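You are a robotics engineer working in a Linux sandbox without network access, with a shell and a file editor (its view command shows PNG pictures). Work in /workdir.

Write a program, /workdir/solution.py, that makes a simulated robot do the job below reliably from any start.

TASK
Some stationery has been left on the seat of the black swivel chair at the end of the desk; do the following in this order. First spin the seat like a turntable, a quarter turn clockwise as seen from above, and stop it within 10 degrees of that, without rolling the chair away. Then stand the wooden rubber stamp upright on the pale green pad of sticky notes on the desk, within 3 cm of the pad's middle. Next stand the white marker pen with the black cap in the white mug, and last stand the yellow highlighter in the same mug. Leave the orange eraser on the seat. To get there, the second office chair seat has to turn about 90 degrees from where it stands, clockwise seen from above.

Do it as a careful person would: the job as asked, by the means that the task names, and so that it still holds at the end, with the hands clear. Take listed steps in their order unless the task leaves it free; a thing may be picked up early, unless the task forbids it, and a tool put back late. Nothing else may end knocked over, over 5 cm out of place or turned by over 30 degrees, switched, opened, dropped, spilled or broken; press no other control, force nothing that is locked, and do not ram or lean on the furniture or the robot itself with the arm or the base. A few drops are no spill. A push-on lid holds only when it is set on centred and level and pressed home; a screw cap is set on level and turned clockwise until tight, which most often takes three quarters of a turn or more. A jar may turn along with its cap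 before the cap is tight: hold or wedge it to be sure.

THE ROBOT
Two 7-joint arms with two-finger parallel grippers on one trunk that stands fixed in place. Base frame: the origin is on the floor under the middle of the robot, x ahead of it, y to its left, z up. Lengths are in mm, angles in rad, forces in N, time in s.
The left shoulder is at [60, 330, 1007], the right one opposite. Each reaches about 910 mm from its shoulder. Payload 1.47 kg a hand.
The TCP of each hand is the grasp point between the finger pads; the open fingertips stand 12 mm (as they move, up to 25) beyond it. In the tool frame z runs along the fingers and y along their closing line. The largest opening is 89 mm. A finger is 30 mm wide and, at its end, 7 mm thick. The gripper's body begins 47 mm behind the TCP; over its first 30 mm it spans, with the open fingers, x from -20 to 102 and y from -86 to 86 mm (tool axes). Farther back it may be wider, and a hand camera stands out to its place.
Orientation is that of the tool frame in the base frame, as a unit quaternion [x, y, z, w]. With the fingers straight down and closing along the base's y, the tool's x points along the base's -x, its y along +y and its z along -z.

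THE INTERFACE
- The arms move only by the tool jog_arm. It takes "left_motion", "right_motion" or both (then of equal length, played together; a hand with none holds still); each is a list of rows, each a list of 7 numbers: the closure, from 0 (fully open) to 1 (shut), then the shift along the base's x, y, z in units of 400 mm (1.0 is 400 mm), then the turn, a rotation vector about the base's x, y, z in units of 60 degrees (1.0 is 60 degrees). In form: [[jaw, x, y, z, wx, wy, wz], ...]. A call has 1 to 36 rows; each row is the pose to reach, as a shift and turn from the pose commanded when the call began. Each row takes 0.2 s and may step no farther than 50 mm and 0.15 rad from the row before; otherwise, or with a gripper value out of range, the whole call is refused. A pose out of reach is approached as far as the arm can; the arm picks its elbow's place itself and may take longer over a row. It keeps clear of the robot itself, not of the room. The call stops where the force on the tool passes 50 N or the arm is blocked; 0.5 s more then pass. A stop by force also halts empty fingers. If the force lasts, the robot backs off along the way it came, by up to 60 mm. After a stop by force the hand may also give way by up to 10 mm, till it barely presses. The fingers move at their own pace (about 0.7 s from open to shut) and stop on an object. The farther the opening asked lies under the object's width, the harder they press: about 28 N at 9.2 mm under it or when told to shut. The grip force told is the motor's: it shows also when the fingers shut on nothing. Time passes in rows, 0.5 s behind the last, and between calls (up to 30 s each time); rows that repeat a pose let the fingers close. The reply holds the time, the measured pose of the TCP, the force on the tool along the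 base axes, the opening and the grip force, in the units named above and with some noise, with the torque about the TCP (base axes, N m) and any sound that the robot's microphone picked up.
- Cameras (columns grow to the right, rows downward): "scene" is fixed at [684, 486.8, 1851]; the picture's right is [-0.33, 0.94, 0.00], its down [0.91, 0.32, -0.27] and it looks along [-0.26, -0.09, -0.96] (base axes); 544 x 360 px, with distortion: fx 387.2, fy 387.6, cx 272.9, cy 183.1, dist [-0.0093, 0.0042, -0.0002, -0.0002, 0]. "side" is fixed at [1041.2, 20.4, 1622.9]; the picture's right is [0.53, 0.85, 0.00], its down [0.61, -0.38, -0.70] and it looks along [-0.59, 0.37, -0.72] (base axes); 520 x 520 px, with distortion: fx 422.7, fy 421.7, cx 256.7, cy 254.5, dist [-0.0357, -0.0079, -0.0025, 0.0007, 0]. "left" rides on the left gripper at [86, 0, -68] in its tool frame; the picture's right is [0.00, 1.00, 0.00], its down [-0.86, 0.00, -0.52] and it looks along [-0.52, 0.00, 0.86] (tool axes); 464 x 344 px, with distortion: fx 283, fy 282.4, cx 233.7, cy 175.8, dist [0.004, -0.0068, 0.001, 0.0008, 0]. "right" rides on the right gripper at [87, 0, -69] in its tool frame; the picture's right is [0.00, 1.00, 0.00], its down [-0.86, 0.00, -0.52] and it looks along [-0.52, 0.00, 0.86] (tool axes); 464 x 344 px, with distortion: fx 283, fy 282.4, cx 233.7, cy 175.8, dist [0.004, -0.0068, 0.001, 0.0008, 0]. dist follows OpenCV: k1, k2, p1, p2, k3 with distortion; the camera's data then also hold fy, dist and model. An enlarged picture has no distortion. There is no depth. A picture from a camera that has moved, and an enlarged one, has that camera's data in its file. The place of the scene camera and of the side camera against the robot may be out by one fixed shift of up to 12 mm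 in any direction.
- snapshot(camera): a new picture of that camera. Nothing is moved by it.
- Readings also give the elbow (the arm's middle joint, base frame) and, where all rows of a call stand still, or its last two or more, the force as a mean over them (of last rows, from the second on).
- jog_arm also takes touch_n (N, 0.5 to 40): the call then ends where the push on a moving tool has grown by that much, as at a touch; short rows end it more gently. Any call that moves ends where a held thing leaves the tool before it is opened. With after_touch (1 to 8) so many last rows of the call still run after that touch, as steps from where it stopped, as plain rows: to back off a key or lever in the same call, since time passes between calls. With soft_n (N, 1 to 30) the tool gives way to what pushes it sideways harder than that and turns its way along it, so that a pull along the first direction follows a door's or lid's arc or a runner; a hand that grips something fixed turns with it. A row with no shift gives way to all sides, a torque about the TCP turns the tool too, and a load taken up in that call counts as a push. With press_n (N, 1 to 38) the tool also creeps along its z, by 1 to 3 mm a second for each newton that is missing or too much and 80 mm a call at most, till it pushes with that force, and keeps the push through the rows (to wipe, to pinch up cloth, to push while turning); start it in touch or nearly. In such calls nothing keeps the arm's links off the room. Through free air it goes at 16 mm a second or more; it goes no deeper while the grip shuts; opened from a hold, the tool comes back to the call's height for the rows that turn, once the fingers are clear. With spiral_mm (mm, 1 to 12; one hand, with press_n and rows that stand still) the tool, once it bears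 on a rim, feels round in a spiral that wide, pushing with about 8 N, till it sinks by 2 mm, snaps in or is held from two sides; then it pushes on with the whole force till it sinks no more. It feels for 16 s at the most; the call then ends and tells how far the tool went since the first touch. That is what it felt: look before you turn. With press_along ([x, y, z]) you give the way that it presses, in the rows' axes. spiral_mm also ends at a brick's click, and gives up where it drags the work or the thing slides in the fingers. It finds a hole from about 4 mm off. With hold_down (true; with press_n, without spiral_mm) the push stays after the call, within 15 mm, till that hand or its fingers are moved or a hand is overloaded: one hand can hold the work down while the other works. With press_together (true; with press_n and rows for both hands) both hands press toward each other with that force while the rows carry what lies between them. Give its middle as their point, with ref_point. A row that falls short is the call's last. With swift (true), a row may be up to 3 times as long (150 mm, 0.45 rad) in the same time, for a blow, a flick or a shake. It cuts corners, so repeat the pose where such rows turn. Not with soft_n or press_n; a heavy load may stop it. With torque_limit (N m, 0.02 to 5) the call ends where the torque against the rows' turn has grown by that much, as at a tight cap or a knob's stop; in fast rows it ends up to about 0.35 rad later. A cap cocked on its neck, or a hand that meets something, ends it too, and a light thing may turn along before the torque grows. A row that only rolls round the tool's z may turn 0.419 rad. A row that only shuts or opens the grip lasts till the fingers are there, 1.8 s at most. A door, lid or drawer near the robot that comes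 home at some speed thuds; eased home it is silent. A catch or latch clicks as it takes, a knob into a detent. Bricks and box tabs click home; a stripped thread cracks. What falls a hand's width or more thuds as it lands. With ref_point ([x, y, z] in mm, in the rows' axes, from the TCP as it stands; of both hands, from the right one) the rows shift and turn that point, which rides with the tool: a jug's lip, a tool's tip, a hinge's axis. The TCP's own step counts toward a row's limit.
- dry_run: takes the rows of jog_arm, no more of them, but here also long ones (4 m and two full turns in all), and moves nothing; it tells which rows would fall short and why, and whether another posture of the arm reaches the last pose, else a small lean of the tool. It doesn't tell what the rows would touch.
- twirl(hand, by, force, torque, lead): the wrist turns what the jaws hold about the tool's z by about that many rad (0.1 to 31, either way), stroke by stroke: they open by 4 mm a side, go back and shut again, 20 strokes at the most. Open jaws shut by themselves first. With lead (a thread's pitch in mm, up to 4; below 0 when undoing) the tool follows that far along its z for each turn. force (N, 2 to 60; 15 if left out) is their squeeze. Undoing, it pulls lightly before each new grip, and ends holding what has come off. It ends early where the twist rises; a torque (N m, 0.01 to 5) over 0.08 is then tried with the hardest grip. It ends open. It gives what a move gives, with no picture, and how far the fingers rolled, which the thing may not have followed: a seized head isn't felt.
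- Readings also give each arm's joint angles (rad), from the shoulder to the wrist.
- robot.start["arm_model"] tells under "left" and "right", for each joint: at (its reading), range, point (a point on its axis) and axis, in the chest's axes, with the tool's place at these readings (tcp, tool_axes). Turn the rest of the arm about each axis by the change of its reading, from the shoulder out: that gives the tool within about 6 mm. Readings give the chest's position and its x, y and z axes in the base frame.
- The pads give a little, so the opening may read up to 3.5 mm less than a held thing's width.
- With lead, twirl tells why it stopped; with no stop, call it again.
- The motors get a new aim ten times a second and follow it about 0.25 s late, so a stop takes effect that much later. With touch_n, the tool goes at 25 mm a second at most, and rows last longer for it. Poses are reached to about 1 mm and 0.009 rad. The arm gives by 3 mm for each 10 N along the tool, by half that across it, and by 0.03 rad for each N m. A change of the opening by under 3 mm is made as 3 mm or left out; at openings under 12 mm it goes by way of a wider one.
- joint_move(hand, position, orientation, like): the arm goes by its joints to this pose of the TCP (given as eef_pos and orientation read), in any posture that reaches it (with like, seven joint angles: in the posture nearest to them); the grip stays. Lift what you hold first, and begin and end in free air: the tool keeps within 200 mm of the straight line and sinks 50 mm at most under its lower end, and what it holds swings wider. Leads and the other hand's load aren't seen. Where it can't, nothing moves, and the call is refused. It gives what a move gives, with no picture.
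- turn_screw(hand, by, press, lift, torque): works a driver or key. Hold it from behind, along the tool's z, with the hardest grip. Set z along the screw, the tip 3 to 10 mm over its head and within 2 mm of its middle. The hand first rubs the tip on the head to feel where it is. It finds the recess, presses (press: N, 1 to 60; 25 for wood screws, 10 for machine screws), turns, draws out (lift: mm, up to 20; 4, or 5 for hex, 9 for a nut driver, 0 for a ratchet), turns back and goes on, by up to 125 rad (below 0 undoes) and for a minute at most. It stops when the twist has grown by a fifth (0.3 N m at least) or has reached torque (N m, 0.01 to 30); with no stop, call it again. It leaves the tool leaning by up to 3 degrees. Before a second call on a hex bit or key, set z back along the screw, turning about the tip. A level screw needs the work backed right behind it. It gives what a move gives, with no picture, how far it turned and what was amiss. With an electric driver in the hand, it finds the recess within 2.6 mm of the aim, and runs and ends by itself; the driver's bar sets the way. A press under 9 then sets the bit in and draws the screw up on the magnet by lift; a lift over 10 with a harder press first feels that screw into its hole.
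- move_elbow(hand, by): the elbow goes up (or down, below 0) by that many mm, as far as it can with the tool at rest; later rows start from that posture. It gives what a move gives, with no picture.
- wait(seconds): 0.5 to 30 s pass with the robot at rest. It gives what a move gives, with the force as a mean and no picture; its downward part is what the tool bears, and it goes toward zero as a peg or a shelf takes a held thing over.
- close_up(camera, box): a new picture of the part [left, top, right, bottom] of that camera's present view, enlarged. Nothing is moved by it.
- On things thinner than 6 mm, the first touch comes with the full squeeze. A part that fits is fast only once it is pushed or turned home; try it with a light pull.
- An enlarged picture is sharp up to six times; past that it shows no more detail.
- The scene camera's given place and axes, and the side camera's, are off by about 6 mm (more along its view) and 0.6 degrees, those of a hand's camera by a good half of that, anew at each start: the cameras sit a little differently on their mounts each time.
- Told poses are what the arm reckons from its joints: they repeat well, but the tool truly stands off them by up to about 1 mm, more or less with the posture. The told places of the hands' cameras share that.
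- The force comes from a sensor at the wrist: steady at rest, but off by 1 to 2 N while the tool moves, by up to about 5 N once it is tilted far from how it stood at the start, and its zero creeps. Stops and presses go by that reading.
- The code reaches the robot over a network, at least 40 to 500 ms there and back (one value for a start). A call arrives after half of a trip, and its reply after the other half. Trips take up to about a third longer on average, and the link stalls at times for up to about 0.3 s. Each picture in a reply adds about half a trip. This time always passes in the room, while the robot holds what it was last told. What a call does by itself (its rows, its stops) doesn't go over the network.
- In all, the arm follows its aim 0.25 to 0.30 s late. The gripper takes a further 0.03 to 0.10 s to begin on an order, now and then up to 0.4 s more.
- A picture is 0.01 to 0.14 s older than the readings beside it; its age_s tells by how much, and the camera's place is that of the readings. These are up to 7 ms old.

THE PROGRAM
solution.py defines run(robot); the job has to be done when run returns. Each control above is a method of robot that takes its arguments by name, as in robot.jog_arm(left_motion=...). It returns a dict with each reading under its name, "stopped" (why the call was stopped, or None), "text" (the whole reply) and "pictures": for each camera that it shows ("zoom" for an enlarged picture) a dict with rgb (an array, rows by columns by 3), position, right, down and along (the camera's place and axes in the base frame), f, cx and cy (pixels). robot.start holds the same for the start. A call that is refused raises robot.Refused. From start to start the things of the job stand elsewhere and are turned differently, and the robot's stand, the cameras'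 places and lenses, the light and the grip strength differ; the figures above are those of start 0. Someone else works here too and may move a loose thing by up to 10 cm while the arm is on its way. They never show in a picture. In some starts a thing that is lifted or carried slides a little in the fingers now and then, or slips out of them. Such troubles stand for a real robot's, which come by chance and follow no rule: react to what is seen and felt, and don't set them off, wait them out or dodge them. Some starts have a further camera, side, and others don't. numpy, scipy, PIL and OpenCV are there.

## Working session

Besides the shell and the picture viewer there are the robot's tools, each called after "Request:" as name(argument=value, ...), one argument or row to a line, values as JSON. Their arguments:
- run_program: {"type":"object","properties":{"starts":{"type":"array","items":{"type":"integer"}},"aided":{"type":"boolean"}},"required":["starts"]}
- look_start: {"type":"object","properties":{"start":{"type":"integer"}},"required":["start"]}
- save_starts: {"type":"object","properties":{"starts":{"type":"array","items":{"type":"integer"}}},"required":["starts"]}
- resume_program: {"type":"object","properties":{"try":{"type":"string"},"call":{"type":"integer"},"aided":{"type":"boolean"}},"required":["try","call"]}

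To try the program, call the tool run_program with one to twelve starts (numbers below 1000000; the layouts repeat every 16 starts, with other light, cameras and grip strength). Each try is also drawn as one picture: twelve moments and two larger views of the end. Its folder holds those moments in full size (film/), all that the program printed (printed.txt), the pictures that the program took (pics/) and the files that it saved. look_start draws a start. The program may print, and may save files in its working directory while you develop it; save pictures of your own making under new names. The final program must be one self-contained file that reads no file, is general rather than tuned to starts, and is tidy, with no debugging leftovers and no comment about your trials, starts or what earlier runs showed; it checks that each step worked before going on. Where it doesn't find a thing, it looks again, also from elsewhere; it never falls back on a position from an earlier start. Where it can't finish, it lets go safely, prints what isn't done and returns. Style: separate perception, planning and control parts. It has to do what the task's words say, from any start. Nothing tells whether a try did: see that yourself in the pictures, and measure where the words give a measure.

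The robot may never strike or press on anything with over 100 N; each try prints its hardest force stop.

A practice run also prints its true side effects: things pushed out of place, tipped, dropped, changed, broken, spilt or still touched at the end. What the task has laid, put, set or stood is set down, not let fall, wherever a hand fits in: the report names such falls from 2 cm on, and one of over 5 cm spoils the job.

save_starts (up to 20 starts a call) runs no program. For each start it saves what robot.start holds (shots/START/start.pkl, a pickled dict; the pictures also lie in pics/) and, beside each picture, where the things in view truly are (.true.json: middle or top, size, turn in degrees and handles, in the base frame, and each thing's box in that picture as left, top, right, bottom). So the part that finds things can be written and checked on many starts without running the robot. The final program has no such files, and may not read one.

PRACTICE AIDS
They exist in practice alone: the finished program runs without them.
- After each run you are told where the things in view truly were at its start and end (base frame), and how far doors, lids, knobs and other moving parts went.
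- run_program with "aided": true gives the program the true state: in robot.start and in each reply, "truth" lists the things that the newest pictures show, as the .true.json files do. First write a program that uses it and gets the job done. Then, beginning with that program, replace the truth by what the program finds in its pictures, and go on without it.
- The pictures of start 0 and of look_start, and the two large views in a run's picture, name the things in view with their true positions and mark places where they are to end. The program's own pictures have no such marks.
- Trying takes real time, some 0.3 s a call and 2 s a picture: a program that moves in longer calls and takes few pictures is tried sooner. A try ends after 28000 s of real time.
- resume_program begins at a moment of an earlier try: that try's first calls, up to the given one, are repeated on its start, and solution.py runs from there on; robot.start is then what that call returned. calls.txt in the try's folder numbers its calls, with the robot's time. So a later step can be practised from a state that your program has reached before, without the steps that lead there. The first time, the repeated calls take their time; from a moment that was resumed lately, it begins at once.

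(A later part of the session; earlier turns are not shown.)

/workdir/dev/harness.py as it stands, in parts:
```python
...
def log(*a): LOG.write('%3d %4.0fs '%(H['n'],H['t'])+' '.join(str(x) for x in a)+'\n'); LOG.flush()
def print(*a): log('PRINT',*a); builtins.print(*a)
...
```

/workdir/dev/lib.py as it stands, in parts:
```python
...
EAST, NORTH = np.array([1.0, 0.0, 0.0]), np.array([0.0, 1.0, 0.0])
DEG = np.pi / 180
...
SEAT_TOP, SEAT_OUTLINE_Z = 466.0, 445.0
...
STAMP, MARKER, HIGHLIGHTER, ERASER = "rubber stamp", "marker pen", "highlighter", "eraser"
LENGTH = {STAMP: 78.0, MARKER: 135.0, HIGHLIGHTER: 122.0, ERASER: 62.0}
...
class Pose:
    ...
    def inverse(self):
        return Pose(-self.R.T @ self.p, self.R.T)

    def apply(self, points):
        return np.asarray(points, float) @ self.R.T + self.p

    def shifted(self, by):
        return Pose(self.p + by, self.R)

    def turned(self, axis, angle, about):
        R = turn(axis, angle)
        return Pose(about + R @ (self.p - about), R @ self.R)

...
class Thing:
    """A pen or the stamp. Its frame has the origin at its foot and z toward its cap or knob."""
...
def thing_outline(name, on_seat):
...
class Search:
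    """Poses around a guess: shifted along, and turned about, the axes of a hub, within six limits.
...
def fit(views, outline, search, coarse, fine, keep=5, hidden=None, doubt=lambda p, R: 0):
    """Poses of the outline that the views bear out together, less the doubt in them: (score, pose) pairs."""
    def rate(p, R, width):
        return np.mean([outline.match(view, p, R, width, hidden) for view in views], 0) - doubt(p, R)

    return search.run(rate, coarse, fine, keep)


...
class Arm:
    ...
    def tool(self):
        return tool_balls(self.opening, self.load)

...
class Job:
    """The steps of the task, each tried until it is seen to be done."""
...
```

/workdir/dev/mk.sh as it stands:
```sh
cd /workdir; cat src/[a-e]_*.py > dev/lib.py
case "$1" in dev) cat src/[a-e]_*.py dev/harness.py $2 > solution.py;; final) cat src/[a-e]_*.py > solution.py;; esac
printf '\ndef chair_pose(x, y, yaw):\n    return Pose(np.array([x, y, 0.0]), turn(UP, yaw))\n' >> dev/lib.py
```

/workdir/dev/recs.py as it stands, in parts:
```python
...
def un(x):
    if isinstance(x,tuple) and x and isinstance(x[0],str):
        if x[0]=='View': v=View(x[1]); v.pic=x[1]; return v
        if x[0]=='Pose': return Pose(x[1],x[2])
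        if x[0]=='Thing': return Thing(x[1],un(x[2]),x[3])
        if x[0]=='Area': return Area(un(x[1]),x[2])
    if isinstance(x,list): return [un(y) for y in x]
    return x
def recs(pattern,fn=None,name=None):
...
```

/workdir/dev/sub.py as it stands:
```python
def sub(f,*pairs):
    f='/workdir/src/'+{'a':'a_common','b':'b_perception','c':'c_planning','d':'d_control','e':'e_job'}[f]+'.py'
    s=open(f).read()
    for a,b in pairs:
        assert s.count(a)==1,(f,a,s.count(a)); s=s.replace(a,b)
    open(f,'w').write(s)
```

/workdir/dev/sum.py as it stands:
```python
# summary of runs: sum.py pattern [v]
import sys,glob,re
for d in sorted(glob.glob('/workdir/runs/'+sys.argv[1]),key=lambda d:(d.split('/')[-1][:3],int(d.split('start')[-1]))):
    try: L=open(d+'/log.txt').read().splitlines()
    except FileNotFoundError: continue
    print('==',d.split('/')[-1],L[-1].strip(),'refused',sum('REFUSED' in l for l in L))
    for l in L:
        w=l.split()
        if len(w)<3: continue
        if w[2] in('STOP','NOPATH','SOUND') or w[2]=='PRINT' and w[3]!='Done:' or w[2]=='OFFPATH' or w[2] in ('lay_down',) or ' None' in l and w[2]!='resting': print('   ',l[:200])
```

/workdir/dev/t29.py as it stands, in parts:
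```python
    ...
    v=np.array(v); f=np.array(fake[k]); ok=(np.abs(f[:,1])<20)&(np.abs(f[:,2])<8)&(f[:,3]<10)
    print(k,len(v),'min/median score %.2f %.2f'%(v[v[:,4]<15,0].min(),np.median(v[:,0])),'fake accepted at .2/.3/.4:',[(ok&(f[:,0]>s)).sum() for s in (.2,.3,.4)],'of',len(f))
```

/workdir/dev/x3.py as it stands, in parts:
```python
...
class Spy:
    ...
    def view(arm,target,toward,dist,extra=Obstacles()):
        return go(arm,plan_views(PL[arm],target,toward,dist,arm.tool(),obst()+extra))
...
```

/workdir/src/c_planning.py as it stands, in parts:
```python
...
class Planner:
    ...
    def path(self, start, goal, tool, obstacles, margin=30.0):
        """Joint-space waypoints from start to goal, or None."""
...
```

Request:
run_program(
  starts=[503,504,505,506,507,508,509,510,511,512,513,514],
)

```text
start 503: the program ran to its end; ended at 297 s after 158 calls; force stops 0; side effects: none; picture: runs/031_start503/film.png
truly, at the start (base frame, mm): second office chair seat middle [500.0, 550.0, 591.0], turned to 90.0 degrees (shut 0.0, open 90.0); rubber stamp middle [554.0, 315.0, 505.0], turned -90.0 degrees; sticky notes middle [360.0, -171.0, 755.0], turned 179.0 degrees; marker pen middle [385.0, 342.0, 475.0], turned 97.0 degrees; mug middle [482.0, 25.0, 797.0], turned 19.0 degrees; highlighter middle [620.0, 498.0, 474.0], turned 48.0 degrees
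truly, at the end (base frame, mm): second office chair seat middle [601.0, 450.0, 591.0], turned to -0.1 degrees (shut 0.0, open 90.0); rubber stamp middle [352.0, -179.0, 799.0], turned -129.0 degrees; sticky notes middle [360.0, -171.0, 755.0], turned 179.0 degrees; marker pen middle [474.0, 3.0, 823.0], turned -39.0 degrees; mug middle [482.0, 25.0, 797.0], turned 19.0 degrees; highlighter middle [457.0, 12.0, 813.0], turned 101.0 degrees
truly, parts that move: second office chair seat turns from 0 (shut) to 90 (open) degrees: 90 at the start, -0.1 to 90.1 on the way, -0.1 at the end
Done: the seat is turned, the stamp stands on the pad and both pens stand in the mug.

start 504: the program ran to its end; ended at 495 s after 219 calls; force stops 0; side effects: none; picture: runs/031_start504/film.png
truly, at the start (base frame, mm): second office chair seat middle [500.0, 550.0, 591.0], turned to 90.0 degrees (shut 0.0, open 90.0); rubber stamp middle [461.0, 361.0, 505.0], turned -90.0 degrees; sticky notes middle [424.0, -174.0, 755.0], turned -67.0 degrees; marker pen middle [369.0, 607.0, 475.0], turned 153.0 degrees; mug middle [575.0, -40.0, 797.0], turned -44.0 degrees; highlighter middle [368.0, 445.0, 474.0], turned -124.0 degrees
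truly, at the end (base frame, mm): second office chair seat middle [600.0, 450.0, 591.0], turned to -0.0 degrees (shut 0.0, open 90.0); rubber stamp middle [429.0, -175.0, 799.0], turned -122.0 degrees; sticky notes middle [424.0, -174.0, 755.0], turned -67.0 degrees; marker pen middle [578.0, -38.0, 824.0], turned 144.0 degrees; mug middle [575.0, -40.0, 797.0], turned -44.0 degrees; highlighter middle [558.0, -32.0, 812.0], turned -84.0 degrees
truly, parts that move: second office chair seat turns from 0 (shut) to 90 (open) degrees: 90 at the start, -0 to 90 on the way, -0 at the end
Setback: the highlighter or its place could not be seen.
Setback: the highlighter has been moved.
Done: the seat is turned, the stamp stands on the pad and both pens stand in the mug.

start 505: the program ran to its end; ended at 345 s after 159 calls; force stops 0; side effects: none; picture: runs/031_start505/film.png
truly, at the start (base frame, mm): second office chair seat middle [500.0, 550.0, 591.0], turned to 90.0 degrees (shut 0.0, open 90.0); rubber stamp middle [695.0, 552.0, 505.0], turned -90.0 degrees; sticky notes middle [551.0, -36.0, 755.0], turned -16.0 degrees; marker pen middle [363.0, 365.0, 475.0], turned -79.0 degrees; mug middle [427.0, -204.0, 797.0], turned -138.0 degrees; highlighter middle [431.0, 503.0, 474.0], turned -53.0 degrees
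truly, at the end (base frame, mm): second office chair seat middle [600.0, 453.0, 591.0], turned to 1.6 degrees (shut 0.0, open 90.0); rubber stamp middle [555.0, -38.0, 799.0], turned -164.0 degrees; sticky notes middle [551.0, -36.0, 755.0], turned -16.0 degrees; marker pen middle [448.0, -210.0, 824.0], turned -58.0 degrees; mug middle [427.0, -204.0, 797.0], turned -138.0 degrees; highlighter middle [431.0, -204.0, 816.0], turned -78.0 degrees
truly, parts that move: second office chair seat turns from 0 (shut) to 90 (open) degrees: 90 at the start, 1.5 to 90 on the way, 1.6 at the end
Done: the seat is turned, the stamp stands on the pad and both pens stand in the mug.

start 506: the program ran to its end; ended at 313 s after 152 calls; force stops 0; side effects: none; picture: runs/031_start506/film.png
truly, at the start (base frame, mm): second office chair seat middle [500.0, 550.0, 591.0], turned to 90.0 degrees (shut 0.0, open 90.0); rubber stamp middle [379.0, 425.0, 505.0], turned -90.0 degrees; sticky notes middle [337.0, -120.0, 755.0], turned 126.0 degrees; marker pen middle [475.0, 411.0, 475.0], turned -40.0 degrees; mug middle [509.0, -107.0, 797.0], turned 98.0 degrees; highlighter middle [683.0, 357.0, 474.0], turned -63.0 degrees
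truly, at the end (base frame, mm): second office chair seat middle [600.0, 450.0, 591.0], turned to 0.1 degrees (shut 0.0, open 90.0); rubber stamp middle [333.0, -127.0, 799.0], turned 69.0 degrees; sticky notes middle [337.0, -120.0, 755.0], turned 126.0 degrees; marker pen middle [526.0, -136.0, 823.0], turned -17.0 degrees; mug middle [509.0, -107.0, 797.0], turned 98.0 degrees; highlighter middle [505.0, -132.0, 813.0], turned 108.0 degrees
truly, parts that move: second office chair seat turns from 0 (shut) to 90 (open) degrees: 90 at the start, 0.1 to 90.1 on the way, 0.1 at the end
Done: the seat is turned, the stamp stands on the pad and both pens stand in the mug.

start 507: the program ran to its end; ended at 397 s after 188 calls; force stops 0; side effects: none; picture: runs/031_start507/film.png
truly, at the start (base frame, mm): second office chair seat middle [500.0, 500.0, 591.0], turned to 90.0 degrees (shut 0.0, open 90.0); rubber stamp middle [473.0, 234.0, 505.0], turned -90.0 degrees; sticky notes middle [486.0, -230.0, 755.0], turned -175.0 degrees; marker pen middle [410.0, 306.0, 475.0], turned 84.0 degrees; mug middle [670.0, -65.0, 797.0], turned 22.0 degrees; highlighter middle [329.0, 344.0, 474.0], turned -126.0 degrees
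truly, at the end (base frame, mm): second office chair seat middle [600.0, 400.0, 591.0], turned to 0.0 degrees (shut 0.0, open 90.0); rubber stamp middle [486.0, -240.0, 799.0], turned -5.0 degrees; sticky notes middle [486.0, -230.0, 755.0], turned -175.0 degrees; marker pen middle [670.0, -82.0, 823.0], turned 164.0 degrees; mug middle [670.0, -65.0, 797.0], turned 22.0 degrees; highlighter middle [648.0, -80.0, 813.0], turned 113.0 degrees
truly, parts that move: second office chair seat turns from 0 (shut) to 90 (open) degrees: 90 at the start, 0 to 90 on the way, 0 at the end
Setback: the marker pen slipped out of the fingers.
Done: the seat is turned, the stamp stands on the pad and both pens stand in the mug.

start 508: the program ran to its end; ended at 293 s after 159 calls; force stops 0; side effects: none; picture: runs/031_start508/film.png
truly, at the start (base frame, mm): second office chair seat middle [500.0, 550.0, 591.0], turned to 90.0 degrees (shut 0.0, open 90.0); rubber stamp middle [559.0, 291.0, 505.0], turned -90.0 degrees; sticky notes middle [350.0, -227.0, 755.0], turned 71.0 degrees; marker pen middle [337.0, 471.0, 475.0], turned 98.0 degrees; mug middle [550.0, -148.0, 797.0], turned -109.0 degrees; highlighter middle [676.0, 335.0, 474.0], turned 91.0 degrees
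truly, at the end (base frame, mm): second office chair seat middle [600.0, 449.0, 591.0], turned to -0.5 degrees (shut 0.0, open 90.0); rubber stamp middle [351.0, -227.0, 799.0], turned -135.0 degrees; sticky notes middle [350.0, -227.0, 755.0], turned 71.0 degrees; marker pen middle [570.0, -144.0, 823.0], turned 140.0 degrees; mug middle [550.0, -148.0, 797.0], turned -109.0 degrees; highlighter middle [549.0, -135.0, 812.0], turned 84.0 degrees
truly, parts that move: second office chair seat turns from 0 (shut) to 90 (open) degrees: 90 at the start, -0.5 to 90 on the way, -0.5 at the end
Done: the seat is turned, the stamp stands on the pad and both pens stand in the mug.

start 509: the program ran to its end; ended at 350 s after 186 calls; force stops 0; side effects: none; picture: runs/031_start509/film.png
truly, at the start (base frame, mm): second office chair seat middle [600.0, 350.0, 591.0], turned to 90.0 degrees (shut 0.0, open 90.0); rubber stamp middle [761.0, 248.0, 505.0], turned -90.0 degrees; sticky notes middle [462.0, -327.0, 755.0], turned -65.0 degrees; marker pen middle [547.0, 124.0, 475.0], turned -79.0 degrees; mug middle [634.0, -417.0, 797.0], turned 158.0 degrees; highlighter middle [702.0, 337.0, 474.0], turned 102.0 degrees
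truly, at the end (base frame, mm): second office chair seat middle [700.0, 250.0, 591.0], turned to 0.4 degrees (shut 0.0, open 90.0); rubber stamp middle [456.0, -334.0, 799.0], turned 152.0 degrees; sticky notes middle [462.0, -327.0, 755.0], turned -65.0 degrees; marker pen middle [669.0, -429.0, 823.0], turned -12.0 degrees; mug middle [634.0, -417.0, 797.0], turned 158.0 degrees; highlighter middle [654.0, -415.0, 813.0], turned 16.0 degrees
truly, parts that move: second office chair seat turns from 0 (shut) to 90 (open) degrees: 90 at the start, 0.3 to 90.7 on the way, 0.4 at the end
Done: the seat is turned, the stamp stands on the pad and both pens stand in the mug.

start 510: the program ran to its end; ended at 324 s after 151 calls; force stops 0; side effects: none; picture: runs/031_start510/film.png
truly, at the start (base frame, mm): second office chair seat middle [600.0, 350.0, 591.0], turned to 90.0 degrees (shut 0.0, open 90.0); rubber stamp middle [643.0, 325.0, 505.0], turned -90.0 degrees; sticky notes middle [457.0, -397.0, 755.0], turned -10.0 degrees; marker pen middle [508.0, 63.0, 475.0], turned 40.0 degrees; mug middle [496.0, -280.0, 797.0], turned 13.0 degrees; highlighter middle [786.0, 102.0, 474.0], turned 5.0 degrees
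truly, at the end (base frame, mm): second office chair seat middle [700.0, 252.0, 591.0], turned to 1.0 degrees (shut 0.0, open 90.0); rubber stamp middle [462.0, -390.0, 799.0], turned 160.0 degrees; sticky notes middle [457.0, -397.0, 755.0], turned -10.0 degrees; marker pen middle [485.0, -302.0, 823.0], turned -59.0 degrees; mug middle [496.0, -280.0, 797.0], turned 13.0 degrees; highlighter middle [483.0, -282.0, 817.0], turned 113.0 degrees
truly, parts that move: second office chair seat turns from 0 (shut) to 90 (open) degrees: 90 at the start, 0.8 to 90 on the way, 1 at the end
Done: the seat is turned, the stamp stands on the pad and both pens stand in the mug.

start 511: the program ran to its end; ended at 309 s after 153 calls; force stops 0; side effects: none; picture: runs/031_start511/film.png
truly, at the start (base frame, mm): second office chair seat middle [500.0, 550.0, 591.0], turned to 90.0 degrees (shut 0.0, open 90.0); rubber stamp middle [620.0, 450.0, 505.0], turned -90.0 degrees; sticky notes middle [329.0, 1.0, 755.0], turned 101.0 degrees; marker pen middle [392.0, 503.0, 475.0], turned -45.0 degrees; mug middle [583.0, -166.0, 797.0], turned -68.0 degrees; highlighter middle [563.0, 307.0, 474.0], turned 116.0 degrees
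truly, at the end (base frame, mm): second office chair seat middle [601.0, 450.0, 591.0], turned to 0.0 degrees (shut 0.0, open 90.0); rubber stamp middle [329.0, 1.0, 799.0], turned -101.0 degrees; sticky notes middle [329.0, 1.0, 755.0], turned 101.0 degrees; marker pen middle [590.0, -162.0, 823.0], turned -52.0 degrees; mug middle [583.0, -166.0, 797.0], turned -68.0 degrees; highlighter middle [581.0, -143.0, 813.0], turned -2.0 degrees
truly, parts that move: second office chair seat turns from 0 (shut) to 90 (open) degrees: 90 at the start, 0 to 90 on the way, 0 at the end
Done: the seat is turned, the stamp stands on the pad and both pens stand in the mug.

start 512: the program ran to its end; ended at 286 s after 150 calls; force stops 0; side effects: none; picture: runs/031_start512/film.png
truly, at the start (base frame, mm): second office chair seat middle [500.0, 550.0, 591.0], turned to 90.0 degrees (shut 0.0, open 90.0); rubber stamp middle [663.0, 439.0, 505.0], turned -90.0 degrees; sticky notes middle [463.0, 28.0, 755.0], turned 25.0 degrees; marker pen middle [356.0, 414.0, 475.0], turned -136.0 degrees; mug middle [626.0, 23.0, 797.0], turned -27.0 degrees; highlighter middle [375.0, 262.0, 474.0], turned -118.0 degrees
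truly, at the end (base frame, mm): second office chair seat middle [600.0, 451.0, 591.0], turned to 0.8 degrees (shut 0.0, open 90.0); rubber stamp middle [463.0, 24.0, 799.0], turned -86.0 degrees; sticky notes middle [463.0, 28.0, 755.0], turned 25.0 degrees; marker pen middle [628.0, 33.0, 822.0], turned 169.0 degrees; mug middle [626.0, 23.0, 797.0], turned -27.0 degrees; highlighter middle [621.0, 14.0, 817.0], turned 0.0 degrees
truly, parts that move: second office chair seat turns from 0 (shut) to 90 (open) degrees: 90 at the start, 0.6 to 90.3 on the way, 0.8 at the end
Done: the seat is turned, the stamp stands on the pad and both pens stand in the mug.

start 513: the program ran to its end; ended at 278 s after 157 calls; force stops 0; side effects: none; picture: runs/031_start513/film.png
truly, at the start (base frame, mm): second office chair seat middle [500.0, 550.0, 591.0], turned to 90.0 degrees (shut 0.0, open 90.0); rubber stamp middle [386.0, 480.0, 505.0], turned -90.0 degrees; sticky notes middle [347.0, -170.0, 755.0], turned 64.0 degrees; marker pen middle [445.0, 613.0, 475.0], turned 25.0 degrees; mug middle [576.0, -173.0, 797.0], turned -143.0 degrees; highlighter middle [677.0, 369.0, 474.0], turned -46.0 degrees
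truly, at the end (base frame, mm): second office chair seat middle [600.0, 448.0, 591.0], turned to -1.1 degrees (shut 0.0, open 90.0); rubber stamp middle [338.0, -178.0, 799.0], turned 107.0 degrees; sticky notes middle [347.0, -170.0, 755.0], turned 64.0 degrees; marker pen middle [604.0, -176.0, 823.0], turned 162.0 degrees; mug middle [576.0, -173.0, 797.0], turned -143.0 degrees; highlighter middle [608.0, -159.0, 817.0], turned 154.0 degrees
truly, parts that move: second office chair seat turns from 0 (shut) to 90 (open) degrees: 90 at the start, -1.1 to 90.2 on the way, -1.1 at the end
Done: the seat is turned, the stamp stands on the pad and both pens stand in the mug.

start 514: the program ran to its end; ended at 329 s after 161 calls; force stops 0; side effects: none; picture: runs/031_start514/film.png
truly, at the start (base frame, mm): second office chair seat middle [600.0, 350.0, 591.0], turned to 90.0 degrees (shut 0.0, open 90.0); rubber stamp middle [579.0, 221.0, 505.0], turned -90.0 degrees; sticky notes middle [475.0, -328.0, 755.0], turned 158.0 degrees; marker pen middle [484.0, 215.0, 475.0], turned -114.0 degrees; mug middle [728.0, -208.0, 797.0], turned -79.0 degrees; highlighter middle [742.0, 115.0, 474.0], turned 19.0 degrees
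truly, at the end (base frame, mm): second office chair seat middle [700.0, 251.0, 591.0], turned to 0.4 degrees (shut 0.0, open 90.0); rubber stamp middle [470.0, -330.0, 799.0], turned -126.0 degrees; sticky notes middle [475.0, -328.0, 755.0], turned 158.0 degrees; marker pen middle [734.0, -209.0, 824.0], turned -35.0 degrees; mug middle [728.0, -208.0, 797.0], turned -80.0 degrees; highlighter middle [745.0, -193.0, 818.0], turned 141.0 degrees
truly, parts that move: second office chair seat turns from 0 (shut) to 90 (open) degrees: 90 at the start, 0.4 to 90.5 on the way, 0.4 at the end
Setback: the marker pen slipped out of the fingers.
Done: the seat is turned, the stamp stands on the pad and both pens stand in the mug.
```

View /workdir/runs/031_start504/film.png

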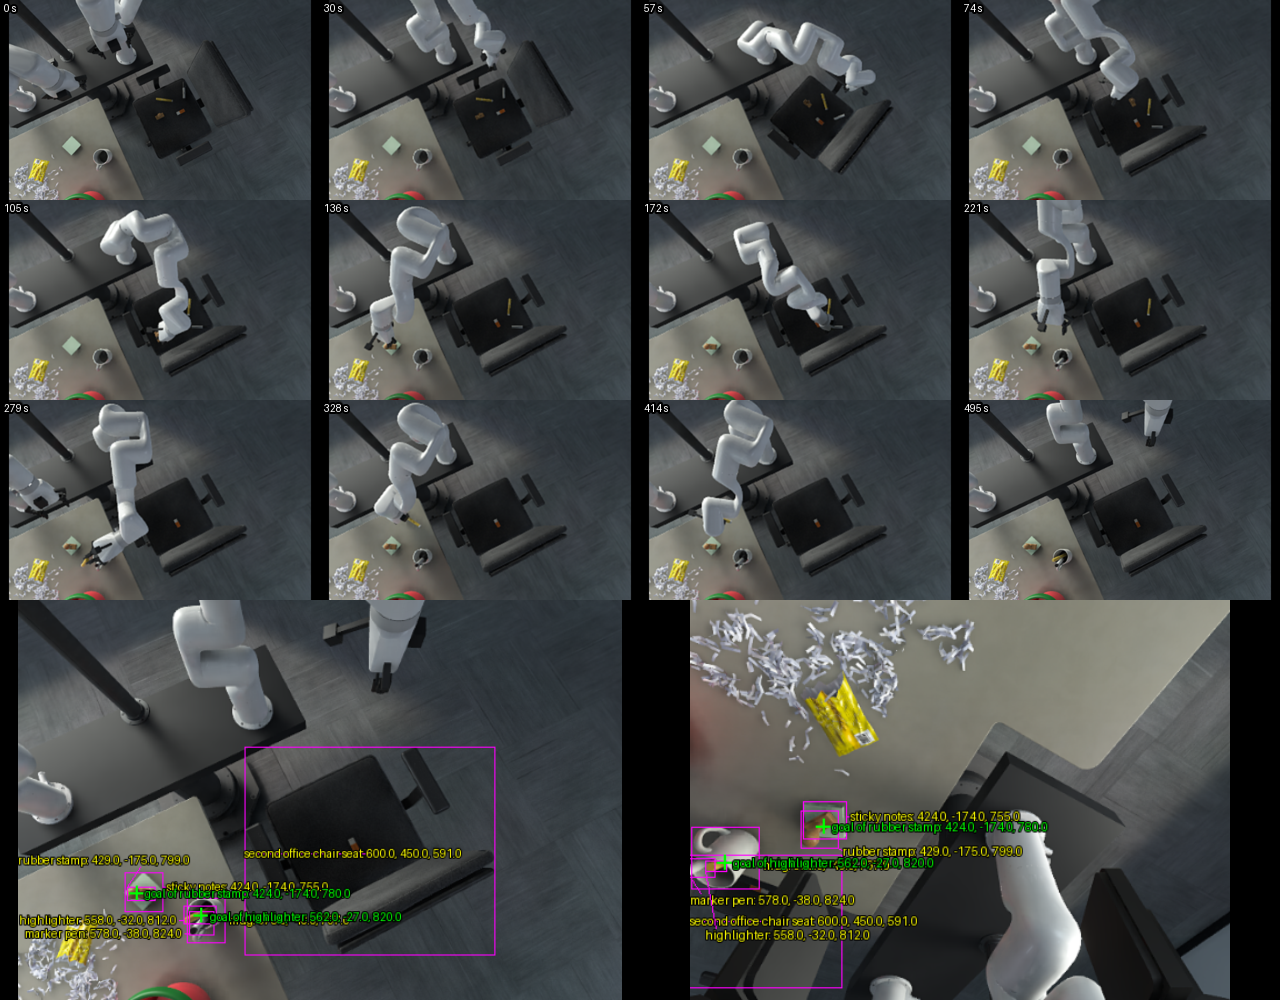

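```bash
cd /workdir; ls runs/031_start504/pics | grep png | tr '\n' ' '; grep -n 'close_up\|snapshot' runs/031_start504/calls.txt | awk '{printf "%s:%s ", $1,$4}' | cut -c1-1500
```

```text
000_left.png 000_right.png 000_scene.png 000_side.png 005_right.png 009_left.png 038_left.png 041_left.png 046_left.png 049_left.png 064_zoom.png 065_zoom.png 066_left.png 068_zoom.png 069_zoom.png 070_left.png 084_zoom.png 088_left.png 094_left.png 097_left.png 110_zoom.png 111_zoom.png 113_zoom.png 114_zoom.png 124_zoom.png 128_left.png 134_left.png 137_left.png 153_zoom.png 154_zoom.png 159_zoom.png 160_zoom.png 165_zoom.png 166_zoom.png 168_zoom.png 169_zoom.png 173_right.png 189_right.png 196_left.png 198_left.png 205_right.png 211_left.png 213_left.png 226_zoom.png 227_zoom.png 229_zoom.png 230_zoom.png 243_zoom.png 249_zoom.png 252_zoom.png 257_left.png 4:4:snapshot 7:7:snapshot 28:28:snapshot 30:30:snapshot 34:34:snapshot 36:36:snapshot 47:47:close_up 48:48:close_up 49:49:snapshot 51:51:close_up 52:52:close_up 53:53:snapshot 64:64:close_up 67:67:snapshot 72:72:snapshot 74:74:snapshot 85:85:close_up 86:86:close_up 88:88:close_up 89:89:close_up 98:98:close_up 101:101:snapshot 106:106:snapshot 108:108:snapshot 122:122:close_up 123:123:close_up 128:128:close_up 129:129:close_up 133:133:close_up 134:134:close_up 136:136:close_up 137:137:close_up 140:140:snapshot 155:155:snapshot 161:161:snapshot 163:163:snapshot 169:169:snapshot 174:174:snapshot 176:176:snapshot 188:188:close_up 189:189:close_up 191:191:close_up 192:192:close_up 204:204:close_up 209:209:close_up 212:212:close_up 217:217:snapshot 
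```

```bash
cd /workdir/runs/031_start504/pics; python3 - <<'E'
import cv2,numpy as np
fs='153_zoom 154_zoom 159_zoom 160_zoom 165_zoom 166_zoom 168_zoom 169_zoom 189_right 196_left 198_left 213_left'.split()
im=[]
for f in fs:
    a=cv2.resize(cv2.imread(f+'.png'),(348,258),interpolation=cv2.INTER_AREA); cv2.putText(a,f,(4,16),0,0.5,(0,255,255),1); im.append(a)
cv2.imwrite('/tmp/a.png',np.vstack([np.hstack(im[k:k+4]) for k in (0,4,8)]))
E
```

```text
(no output)
```

View /tmp/a.png

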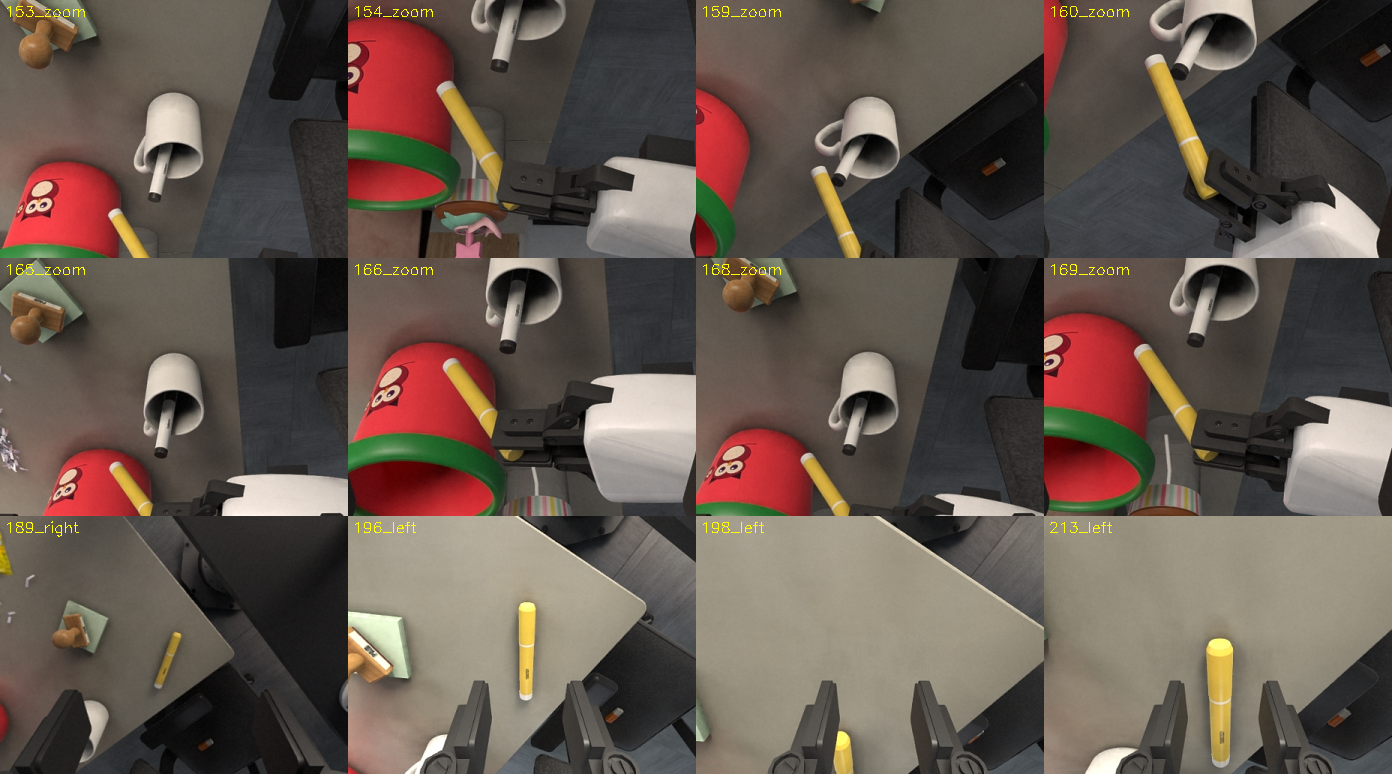

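```bash
cd /workdir/runs/031_start504/pics; python3 - <<'E'
import cv2,numpy as np
fs='134_left 137_left 189_right 205_right'.split()
im=[]
for f in fs:
    a=cv2.resize(cv2.imread(f+'.png'),(348,258),interpolation=cv2.INTER_AREA); cv2.putText(a,f,(4,16),0,0.5,(0,255,255),1); im.append(a)
cv2.imwrite('/tmp/a.png',np.hstack(im))
E
cat /workdir/dev/t30.py; cat /workdir/dev/recs.py | head -24
```

```text
import sys; sys.path.insert(0,'dev')
from recs import *
import lib
def true_place(T,name):
    if name==STAMP: return at_height(T['sticky notes']['centre'],PAD_TOP)
    return at_height(np.array(T['mug']['centre'])-19*heading(T['mug']['yaw']*DEG),MUG_FLOOR)
def held(views, load, tool, ylim, anchor):
    if anchor:
        load=replace(load,pose=load.pose.shifted(-NORTH*(load.pose.p-load.axis*(load.pose.p@load.axis))[1]))
    guess, grip = tool @ load.pose, load.pose.inverse().p
    def by_fingers(view, points):
        local = tool.inverse().apply(points)
        return (np.abs(local[..., 0]) < 17) & (local[..., 2] < 27) & (abs(tool.inverse().apply(view.place)[1]) > 50)
    def doubt(p, R):
        return 0.0002 * np.sum((p + R @ grip - tool.p) ** 2, 1) + 0.3 * np.sum((R[:, :, 2] - guess.R[:, 2]) ** 2, 1)
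    search = Search(guess, tool, (20, ylim, 14, 0, 35 * DEG, 0), 0.8 * LENGTH[load.name])
    sc,pose=fit(views, thing_outline(load.name, False), search, 5, 1.5, 4, by_fingers, doubt)[0]
    return sc,Thing(load.name,pose)
V={'as run':None,'y4a':(4,1),'y2a':(2,1),'y0a':(0,1)}; out={}
for pat in sys.argv[1:]:
  place=None
  for r in recs(pat):
    if r['fn']=='find_place' and r['result'] is not None: place=np.array(r['result'])-true_place(r['T'],r['name'])
    if r['fn']=='find_held' and r['result'] is not None:
        a=un(r['args']); tr=np.array(r['T'][r['name']]['centre'])
        for k,v in V.items():
            sc,t=(r['score'],Thing(r['name'],a[2]@un(r['result']).pose)) if v is None else held(a[0],a[1],a[2],*v)
            e=t.middle-tr
            out.setdefault((r['name'][:3],k),[]).append([sc,np.linalg.norm((e-place)[:2]),np.linalg.norm(e[:2]),e[2]])
for k in sorted(out):
    v=np.array(out[k]); print(k,len(v),'score min %.2f med %.2f'%(v[:,0].min(),np.median(v[:,0])),'rel',np.percentile(v[:,1],[50,90,100]),'abs',np.percentile(v[:,2],[50,90,100]),'z',np.percentile(v[:,3],[0,10,50,90,100]))
import sys,pickle,glob,cv2,numpy as np
sys.path.insert(0,'/workdir/dev')
from lib import *
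from data import draw, mont
np.set_printoptions(precision=1,suppress=True,linewidth=220)
def un(x):
    if isinstance(x,tuple) and x and isinstance(x[0],str):
        if x[0]=='View': v=View(x[1]); v.pic=x[1]; return v
        if x[0]=='Pose': return Pose(x[1],x[2])
        if x[0]=='Thing': return Thing(x[1],un(x[2]),x[3])
        if x[0]=='Area': return Area(un(x[1]),x[2])
    if isinstance(x,list): return [un(y) for y in x]
    return x
def recs(pattern,fn=None,name=None):
    for d in sorted(glob.glob('/workdir/runs/'+pattern)):
        try: R=pickle.load(open(d+'/recs.pkl','rb'))
        except FileNotFoundError: continue
        for r in R:
            if fn and r['fn']!=fn: continue
            a=r['args']
            nm=a[1] if len(a)>1 and isinstance(a[1],str) else (a[1][1] if r['fn'] in('find_held','find_again') else '')
            if name and nm not in name: continue
            r['id']=d.split('/')[-1].replace('_start',':')+':%d'%r['n']; r['name']=nm
            yield r
```

View /tmp/a.png

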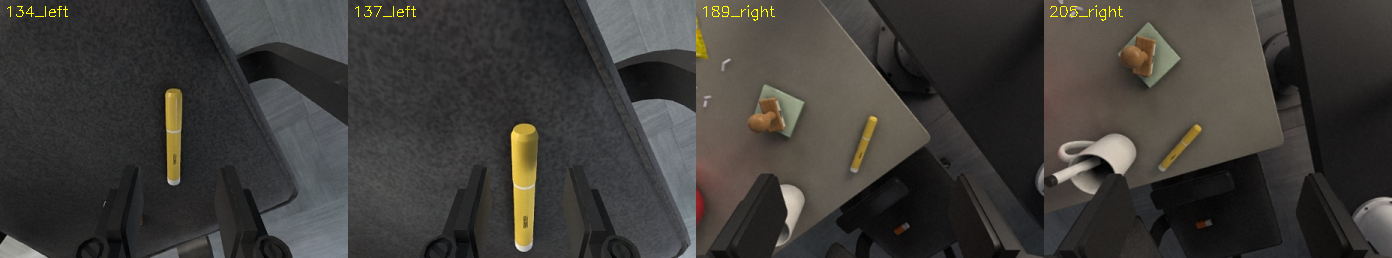

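```bash
cd /workdir; cat > dev/t31.py <<'E'
import sys,time; sys.path.insert(0,'dev')
from recs import *
def held(views, load, tool, swing, cap):
    centred = load.pose.shifted(-(load.pose.p - load.pose.p @ load.axis * load.axis)[1] * NORTH)
    guess, grip = tool @ centred, centred.inverse().p
    def by_fingers(view, points):
        local = tool.inverse().apply(points)
        return (np.abs(local[..., 0]) < 17) & (local[..., 2] < 27) & (abs(tool.inverse().apply(view.place)[1]) > 50)
    def doubt(p, R):
        return 0.0002 * np.sum((p + R @ grip - tool.p) ** 2, 1) + np.minimum(cap,0.3 * np.sum((R[:, :, 2] - guess.R[:, 2]) ** 2, 1))
    search = Search(guess, tool, (20, 2, 14, 0, swing * DEG, 0), 0.8 * LENGTH[load.name])
    sc,pose=fit(views, thing_outline(load.name, False), search, 5, 1.5, 4, by_fingers, doubt)[0]
    return sc,Thing(load.name,pose)
out={}; rng=np.random.default_rng(1)
for pat in sys.argv[1:]:
  for r in recs(pat,'find_held'):
    if r['result'] is None: continue
    a=un(r['args']); tr=np.array(r['T'][r['name']]['centre'])
    off=rng.choice([-1,1])*rng.uniform(30,70)
    for k,(o,sw,cap) in {'35':(0,35,9),'80':(0,80,0.1),'35 off':(off,35,9),'80 off':(off,80,0.1)}.items():
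        load=replace(a[1],pose=a[1].pose.turned(NORTH,o*DEG,np.zeros(3)))
        t0=time.process_time(); sc,t=held(a[0],load,a[2],sw,cap); dt=time.process_time()-t0
        out.setdefault((r['name'][:3],k),[]).append([sc,np.linalg.norm((t.middle-tr)),sc>=(0.17 if r['name']==STAMP else 0.33),dt])
for k in sorted(out):
    v=np.array(out[k]); ok=v[:,2]>0
    print(k,len(v),'accepted',ok.sum(),'of them wrong',(v[ok,1]>13).sum(),'score min %.2f med %.2f'%(v[:,0].min(),np.median(v[:,0])),'err',np.percentile(v[:,1],[50,90,100]),'%.2fs'%v[:,3].mean())
E
python3 dev/t31.py '030*' '029*'
```

```text
('hig', '35') 60 accepted 60 of them wrong 0 score min 0.49 med 0.61 err [ 4.7  7.6 10.2] 0.09s
('hig', '35 off') 60 accepted 12 of them wrong 0 score min 0.01 med 0.09 err [14.3 64.5 86.3] 0.08s
('hig', '80') 60 accepted 60 of them wrong 0 score min 0.49 med 0.61 err [ 5.   7.8 10.1] 0.13s
('hig', '80 off') 60 accepted 60 of them wrong 0 score min 0.40 med 0.51 err [ 4.7  7.6 10.2] 0.13s
('mar', '35') 49 accepted 49 of them wrong 0 score min 0.50 med 0.67 err [4.1 6.5 8.7] 0.14s
('mar', '35 off') 49 accepted 25 of them wrong 13 score min 0.18 med 0.33 err [54.6 72.5 98.7] 0.14s
('mar', '80') 49 accepted 49 of them wrong 0 score min 0.50 med 0.67 err [4.  6.7 8.9] 0.22s
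('mar', '80 off') 49 accepted 49 of them wrong 0 score min 0.40 med 0.57 err [4.  7.3 8.5] 0.23s
('rub', '35') 50 accepted 50 of them wrong 0 score min 0.24 med 0.38 err [ 5.6  9.5 11.4] 0.19s
('rub', '35 off') 50 accepted 21 of them wrong 4 score min 0.06 med 0.15 err [11.  38.2 55.2] 0.18s
('rub', '80') 50 accepted 50 of them wrong 0 score min 0.24 med 0.38 err [ 5.7  9.6 11.4] 0.26s
('rub', '80 off') 50 accepted 48 of them wrong 1 score min 0.12 med 0.29 err [ 5.7 10.2 16. ] 0.27s
```

```bash
cd /workdir; python3 - <<'E'
import sys; sys.path.insert(0,'dev')
from sub import sub
sub('b',
('''        return 0.0002 * np.sum((p + R @ grip - tool.p) ** 2, 1) + 0.3 * np.sum((R[:, :, 2] - guess.R[:, 2]) ** 2, 1)
''','''        slide, swing = p + R @ grip - tool.p, R[:, :, 2] - guess.R[:, 2]
        return 0.0002 * np.sum(slide ** 2, 1) + np.minimum(0.3 * np.sum(swing ** 2, 1), 0.1)
'''),
('(20, 2, 14, 0, 35 * DEG, 0)','(20, 2, 14, 0, 80 * DEG, 0)'))
E
sh dev/mk.sh dev; python3 -c "import solution"
```

```text
(no output)
```

Request:
run_program(
  starts=[504,372,373,374,375,376],
  aided=true,
)

```text
start 504: the program ran to its end; ended at 341 s after 157 calls; force stops 0; side effects: none; picture: runs/032_start504/film.png
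truly, at the start (base frame, mm): second office chair seat middle [500.0, 550.0, 591.0], turned to 90.0 degrees (shut 0.0, open 90.0); rubber stamp middle [461.0, 361.0, 505.0], turned -90.0 degrees; sticky notes middle [424.0, -174.0, 755.0], turned -67.0 degrees; marker pen middle [369.0, 607.0, 475.0], turned 153.0 degrees; mug middle [575.0, -40.0, 797.0], turned -44.0 degrees; highlighter middle [368.0, 445.0, 474.0], turned -124.0 degrees
truly, at the end (base frame, mm): second office chair seat middle [600.0, 450.0, 591.0], turned to -0.0 degrees (shut 0.0, open 90.0); rubber stamp middle [424.0, -174.0, 799.0], turned -131.0 degrees; sticky notes middle [424.0, -174.0, 755.0], turned -67.0 degrees; marker pen middle [578.0, -38.0, 824.0], turned 143.0 degrees; mug middle [575.0, -40.0, 797.0], turned -44.0 degrees; highlighter middle [557.0, -32.0, 812.0], turned -85.0 degrees
truly, parts that move: second office chair seat turns from 0 (shut) to 90 (open) degrees: 90 at the start, 0 to 90 on the way, -0 at the end
Done: the seat is turned, the stamp stands on the pad and both pens stand in the mug.

start 372: the program ran to its end; ended at 297 s after 157 calls; force stops 0; side effects: none; picture: runs/032_start372/film.png
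truly, at the start (base frame, mm): second office chair seat middle [500.0, 500.0, 591.0], turned to 90.0 degrees (shut 0.0, open 90.0); rubber stamp middle [441.0, 278.0, 505.0], turned -90.0 degrees; sticky notes middle [364.0, -304.0, 755.0], turned 5.0 degrees; marker pen middle [618.0, 438.0, 475.0], turned -17.0 degrees; mug middle [602.0, -219.0, 797.0], turned 79.0 degrees; highlighter middle [524.0, 254.0, 474.0], turned 64.0 degrees
truly, at the end (base frame, mm): second office chair seat middle [600.0, 400.0, 591.0], turned to 0.1 degrees (shut 0.0, open 90.0); rubber stamp middle [353.0, -312.0, 799.0], turned -36.0 degrees; sticky notes middle [364.0, -304.0, 755.0], turned 5.0 degrees; marker pen middle [616.0, -246.0, 823.0], turned -177.0 degrees; mug middle [602.0, -219.0, 797.0], turned 79.0 degrees; highlighter middle [594.0, -247.0, 813.0], turned -48.0 degrees
truly, parts that move: second office chair seat turns from 0 (shut) to 90 (open) degrees: 90 at the start, 0.1 to 90 on the way, 0.1 at the end
Done: the seat is turned, the stamp stands on the pad and both pens stand in the mug.

start 373: the program ran to its end; ended at 348 s after 160 calls; force stops 0; side effects: none; picture: runs/032_start373/film.png
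truly, at the start (base frame, mm): second office chair seat middle [500.0, 550.0, 591.0], turned to 90.0 degrees (shut 0.0, open 90.0); rubber stamp middle [668.0, 436.0, 505.0], turned -90.0 degrees; sticky notes middle [389.0, -74.0, 755.0], turned -6.0 degrees; marker pen middle [384.0, 581.0, 475.0], turned -26.0 degrees; mug middle [569.0, -74.0, 797.0], turned -67.0 degrees; highlighter middle [622.0, 375.0, 474.0], turned -88.0 degrees
truly, at the end (base frame, mm): second office chair seat middle [600.0, 453.0, 591.0], turned to 1.8 degrees (shut 0.0, open 90.0); rubber stamp middle [391.0, -68.0, 799.0], turned -80.0 degrees; sticky notes middle [389.0, -74.0, 755.0], turned -6.0 degrees; marker pen middle [580.0, -63.0, 824.0], turned -18.0 degrees; mug middle [569.0, -74.0, 797.0], turned -67.0 degrees; highlighter middle [561.0, -62.0, 818.0], turned -5.0 degrees
truly, parts that move: second office chair seat turns from 0 (shut) to 90 (open) degrees: 90 at the start, 1.8 to 90 on the way, 1.8 at the end
Done: the seat is turned, the stamp stands on the pad and both pens stand in the mug.

start 374: the program ran to its end; ended at 312 s after 157 calls; force stops 0; side effects: none; picture: runs/032_start374/film.png
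truly, at the start (base frame, mm): second office chair seat middle [500.0, 550.0, 591.0], turned to 90.0 degrees (shut 0.0, open 90.0); rubber stamp middle [698.0, 457.0, 505.0], turned -90.0 degrees; sticky notes middle [389.0, -201.0, 755.0], turned -176.0 degrees; marker pen middle [535.0, 342.0, 475.0], turned 99.0 degrees; mug middle [582.0, -105.0, 797.0], turned 119.0 degrees; highlighter middle [649.0, 269.0, 474.0], turned 63.0 degrees
truly, at the end (base frame, mm): second office chair seat middle [600.0, 449.0, 591.0], turned to -0.7 degrees (shut 0.0, open 90.0); rubber stamp middle [387.0, -210.0, 799.0], turned -135.0 degrees; sticky notes middle [389.0, -201.0, 755.0], turned -176.0 degrees; marker pen middle [606.0, -132.0, 823.0], turned -54.0 degrees; mug middle [582.0, -105.0, 797.0], turned 119.0 degrees; highlighter middle [598.0, -112.0, 813.0], turned -10.0 degrees
truly, parts that move: second office chair seat turns from 0 (shut) to 90 (open) degrees: 90 at the start, -0.7 to 90.5 on the way, -0.7 at the end
Done: the seat is turned, the stamp stands on the pad and both pens stand in the mug.

start 375: the program ran to its end; ended at 329 s after 158 calls; force stops 0; side effects: none; picture: runs/032_start375/film.png
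truly, at the start (base frame, mm): second office chair seat middle [500.0, 550.0, 591.0], turned to 90.0 degrees (shut 0.0, open 90.0); rubber stamp middle [554.0, 315.0, 505.0], turned -90.0 degrees; sticky notes middle [360.0, -171.0, 755.0], turned 179.0 degrees; marker pen middle [385.0, 342.0, 475.0], turned 97.0 degrees; mug middle [482.0, 25.0, 797.0], turned 19.0 degrees; highlighter middle [620.0, 498.0, 474.0], turned 48.0 degrees
truly, at the end (base frame, mm): second office chair seat middle [600.0, 449.0, 591.0], turned to -0.6 degrees (shut 0.0, open 90.0); rubber stamp middle [350.0, -179.0, 799.0], turned -130.0 degrees; sticky notes middle [360.0, -171.0, 755.0], turned 179.0 degrees; marker pen middle [480.0, 9.0, 823.0], turned -28.0 degrees; mug middle [482.0, 25.0, 797.0], turned 19.0 degrees; highlighter middle [460.0, 10.0, 813.0], turned 118.0 degrees
truly, parts that move: second office chair seat turns from 0 (shut) to 90 (open) degrees: 90 at the start, -0.6 to 90.1 on the way, -0.6 at the end
Done: the seat is turned, the stamp stands on the pad and both pens stand in the mug.

start 376: the program ran to its end; ended at 277 s after 161 calls; force stops 0; side effects: none; picture: runs/032_start376/film.png
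truly, at the start (base frame, mm): second office chair seat middle [500.0, 550.0, 591.0], turned to 90.0 degrees (shut 0.0, open 90.0); rubber stamp middle [461.0, 361.0, 505.0], turned -90.0 degrees; sticky notes middle [424.0, -174.0, 755.0], turned -67.0 degrees; marker pen middle [369.0, 607.0, 475.0], turned 153.0 degrees; mug middle [575.0, -40.0, 797.0], turned -44.0 degrees; highlighter middle [368.0, 445.0, 474.0], turned -124.0 degrees
truly, at the end (base frame, mm): second office chair seat middle [600.0, 449.0, 591.0], turned to -0.2 degrees (shut 0.0, open 90.0); rubber stamp middle [421.0, -178.0, 799.0], turned -125.0 degrees; sticky notes middle [424.0, -174.0, 755.0], turned -67.0 degrees; marker pen middle [579.0, -39.0, 824.0], turned 143.0 degrees; mug middle [575.0, -40.0, 797.0], turned -44.0 degrees; highlighter middle [558.0, -34.0, 813.0], turned 115.0 degrees
truly, parts that move: second office chair seat turns from 0 (shut) to 90 (open) degrees: 90 at the start, -0.2 to 90.1 on the way, -0.2 at the end
Done: the seat is turned, the stamp stands on the pad and both pens stand in the mug.
```

```bash
cd /workdir; python3 dev/sum.py '032*'; grep 'held\|feel\|grip\| take' runs/032_start504/log.txt | tail -9 | cut -c1-170; cat dev/x_drop.py
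```

```text
== 032_start372 157  297s cpu 45 refused 0
      0    0s    desk  0.00 None
== 032_start373 160  347s cpu 43 refused 0
== 032_start374 157  312s cpu 42 refused 0
== 032_start375 158  329s cpu 45 refused 0
      0    0s    desk  0.00 None
== 032_start376 161  276s cpu 43 refused 0
== 032_start504 157  341s cpu 43 refused 0
 90  189s    held  0.67 est [ 2.  -1.   0.3] guess [-1.5  3.9 -8.8] tilt est 78 guess 77 true 77
 93  193s    held  0.68 est [ 2.  -0.4  1.3] guess [ 1.5 -0.2  0.7] tilt est 76 guess 77 true 78
 95  205s   feel True [ 0.9  0.1 31.3] [0.7 0.2 0.6]
110  237s take left highlighter
113  247s   feel False [0.1 0.1 0.9] [0.  0.1 0.3]
114  248s   grip 16.7 [0.  0.1 0.2]
127  273s    held  0.63 est [ 1.5 -2.1 -1.8] guess [-0.5  2.5 -7. ] tilt est 80 guess 80 true 80
130  277s    held  0.56 est [ 0.5 -2.4 -2. ] guess [ 1.8 -2.3 -2.3] tilt est 80 guess 80 true 80
133  289s   feel True [ 0.3 -1.1 26.7] [0.9 0.1 1.3]

_take=Job.take
def take(self,arm,way,name):
    _take(self,arm,way,name)
    if name==STAMP and not H.get('dropped'):
        H['dropped']=1; rng=np.random.default_rng(int(abs(arm.pose.p[0]*10)))
        inward=unit(at_height(self.room.chair.p-arm.pose.p,0))
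        arm.glide(arm.pose.turned(np.cross(UP,turn(UP,rng.uniform(-.7,.7))@inward),rng.uniform(28,40)*DEG,arm.pose.p).shifted(-30*UP+30*inward))
        arm.let_go(60); arm.glide(arm.pose.shifted(60*UP)); raise Trouble('DEV drop')
Job.take=take
Job.ORDER=(STAMP,)
```

```bash
cd /workdir; cat > dev/x_swing.py <<'E'

SLANTS_LYING=(45,)
_take=Job.take
def take(self,arm,way,name):
    thing=self.room.things[name]
    _take(self,arm,way,name)
    if name!=STAMP and thing.support==SEAT_TOP:
        arm.load=replace(arm.load,pose=arm.load.pose.turned(NORTH,45*DEG*SIGN(arm.load),np.zeros(3)))
        log('DEV swung, believed axis',arm.load.axis*10)
def SIGN(load):
    return min((1,-1),key=lambda s: abs(load.pose.turned(NORTH,45*DEG*s,np.zeros(3)).R[2,2]))
Job.take=take
E
sh dev/mk.sh dev dev/x_swing.py; python3 -c "import solution"
```

```text
(no output)
```

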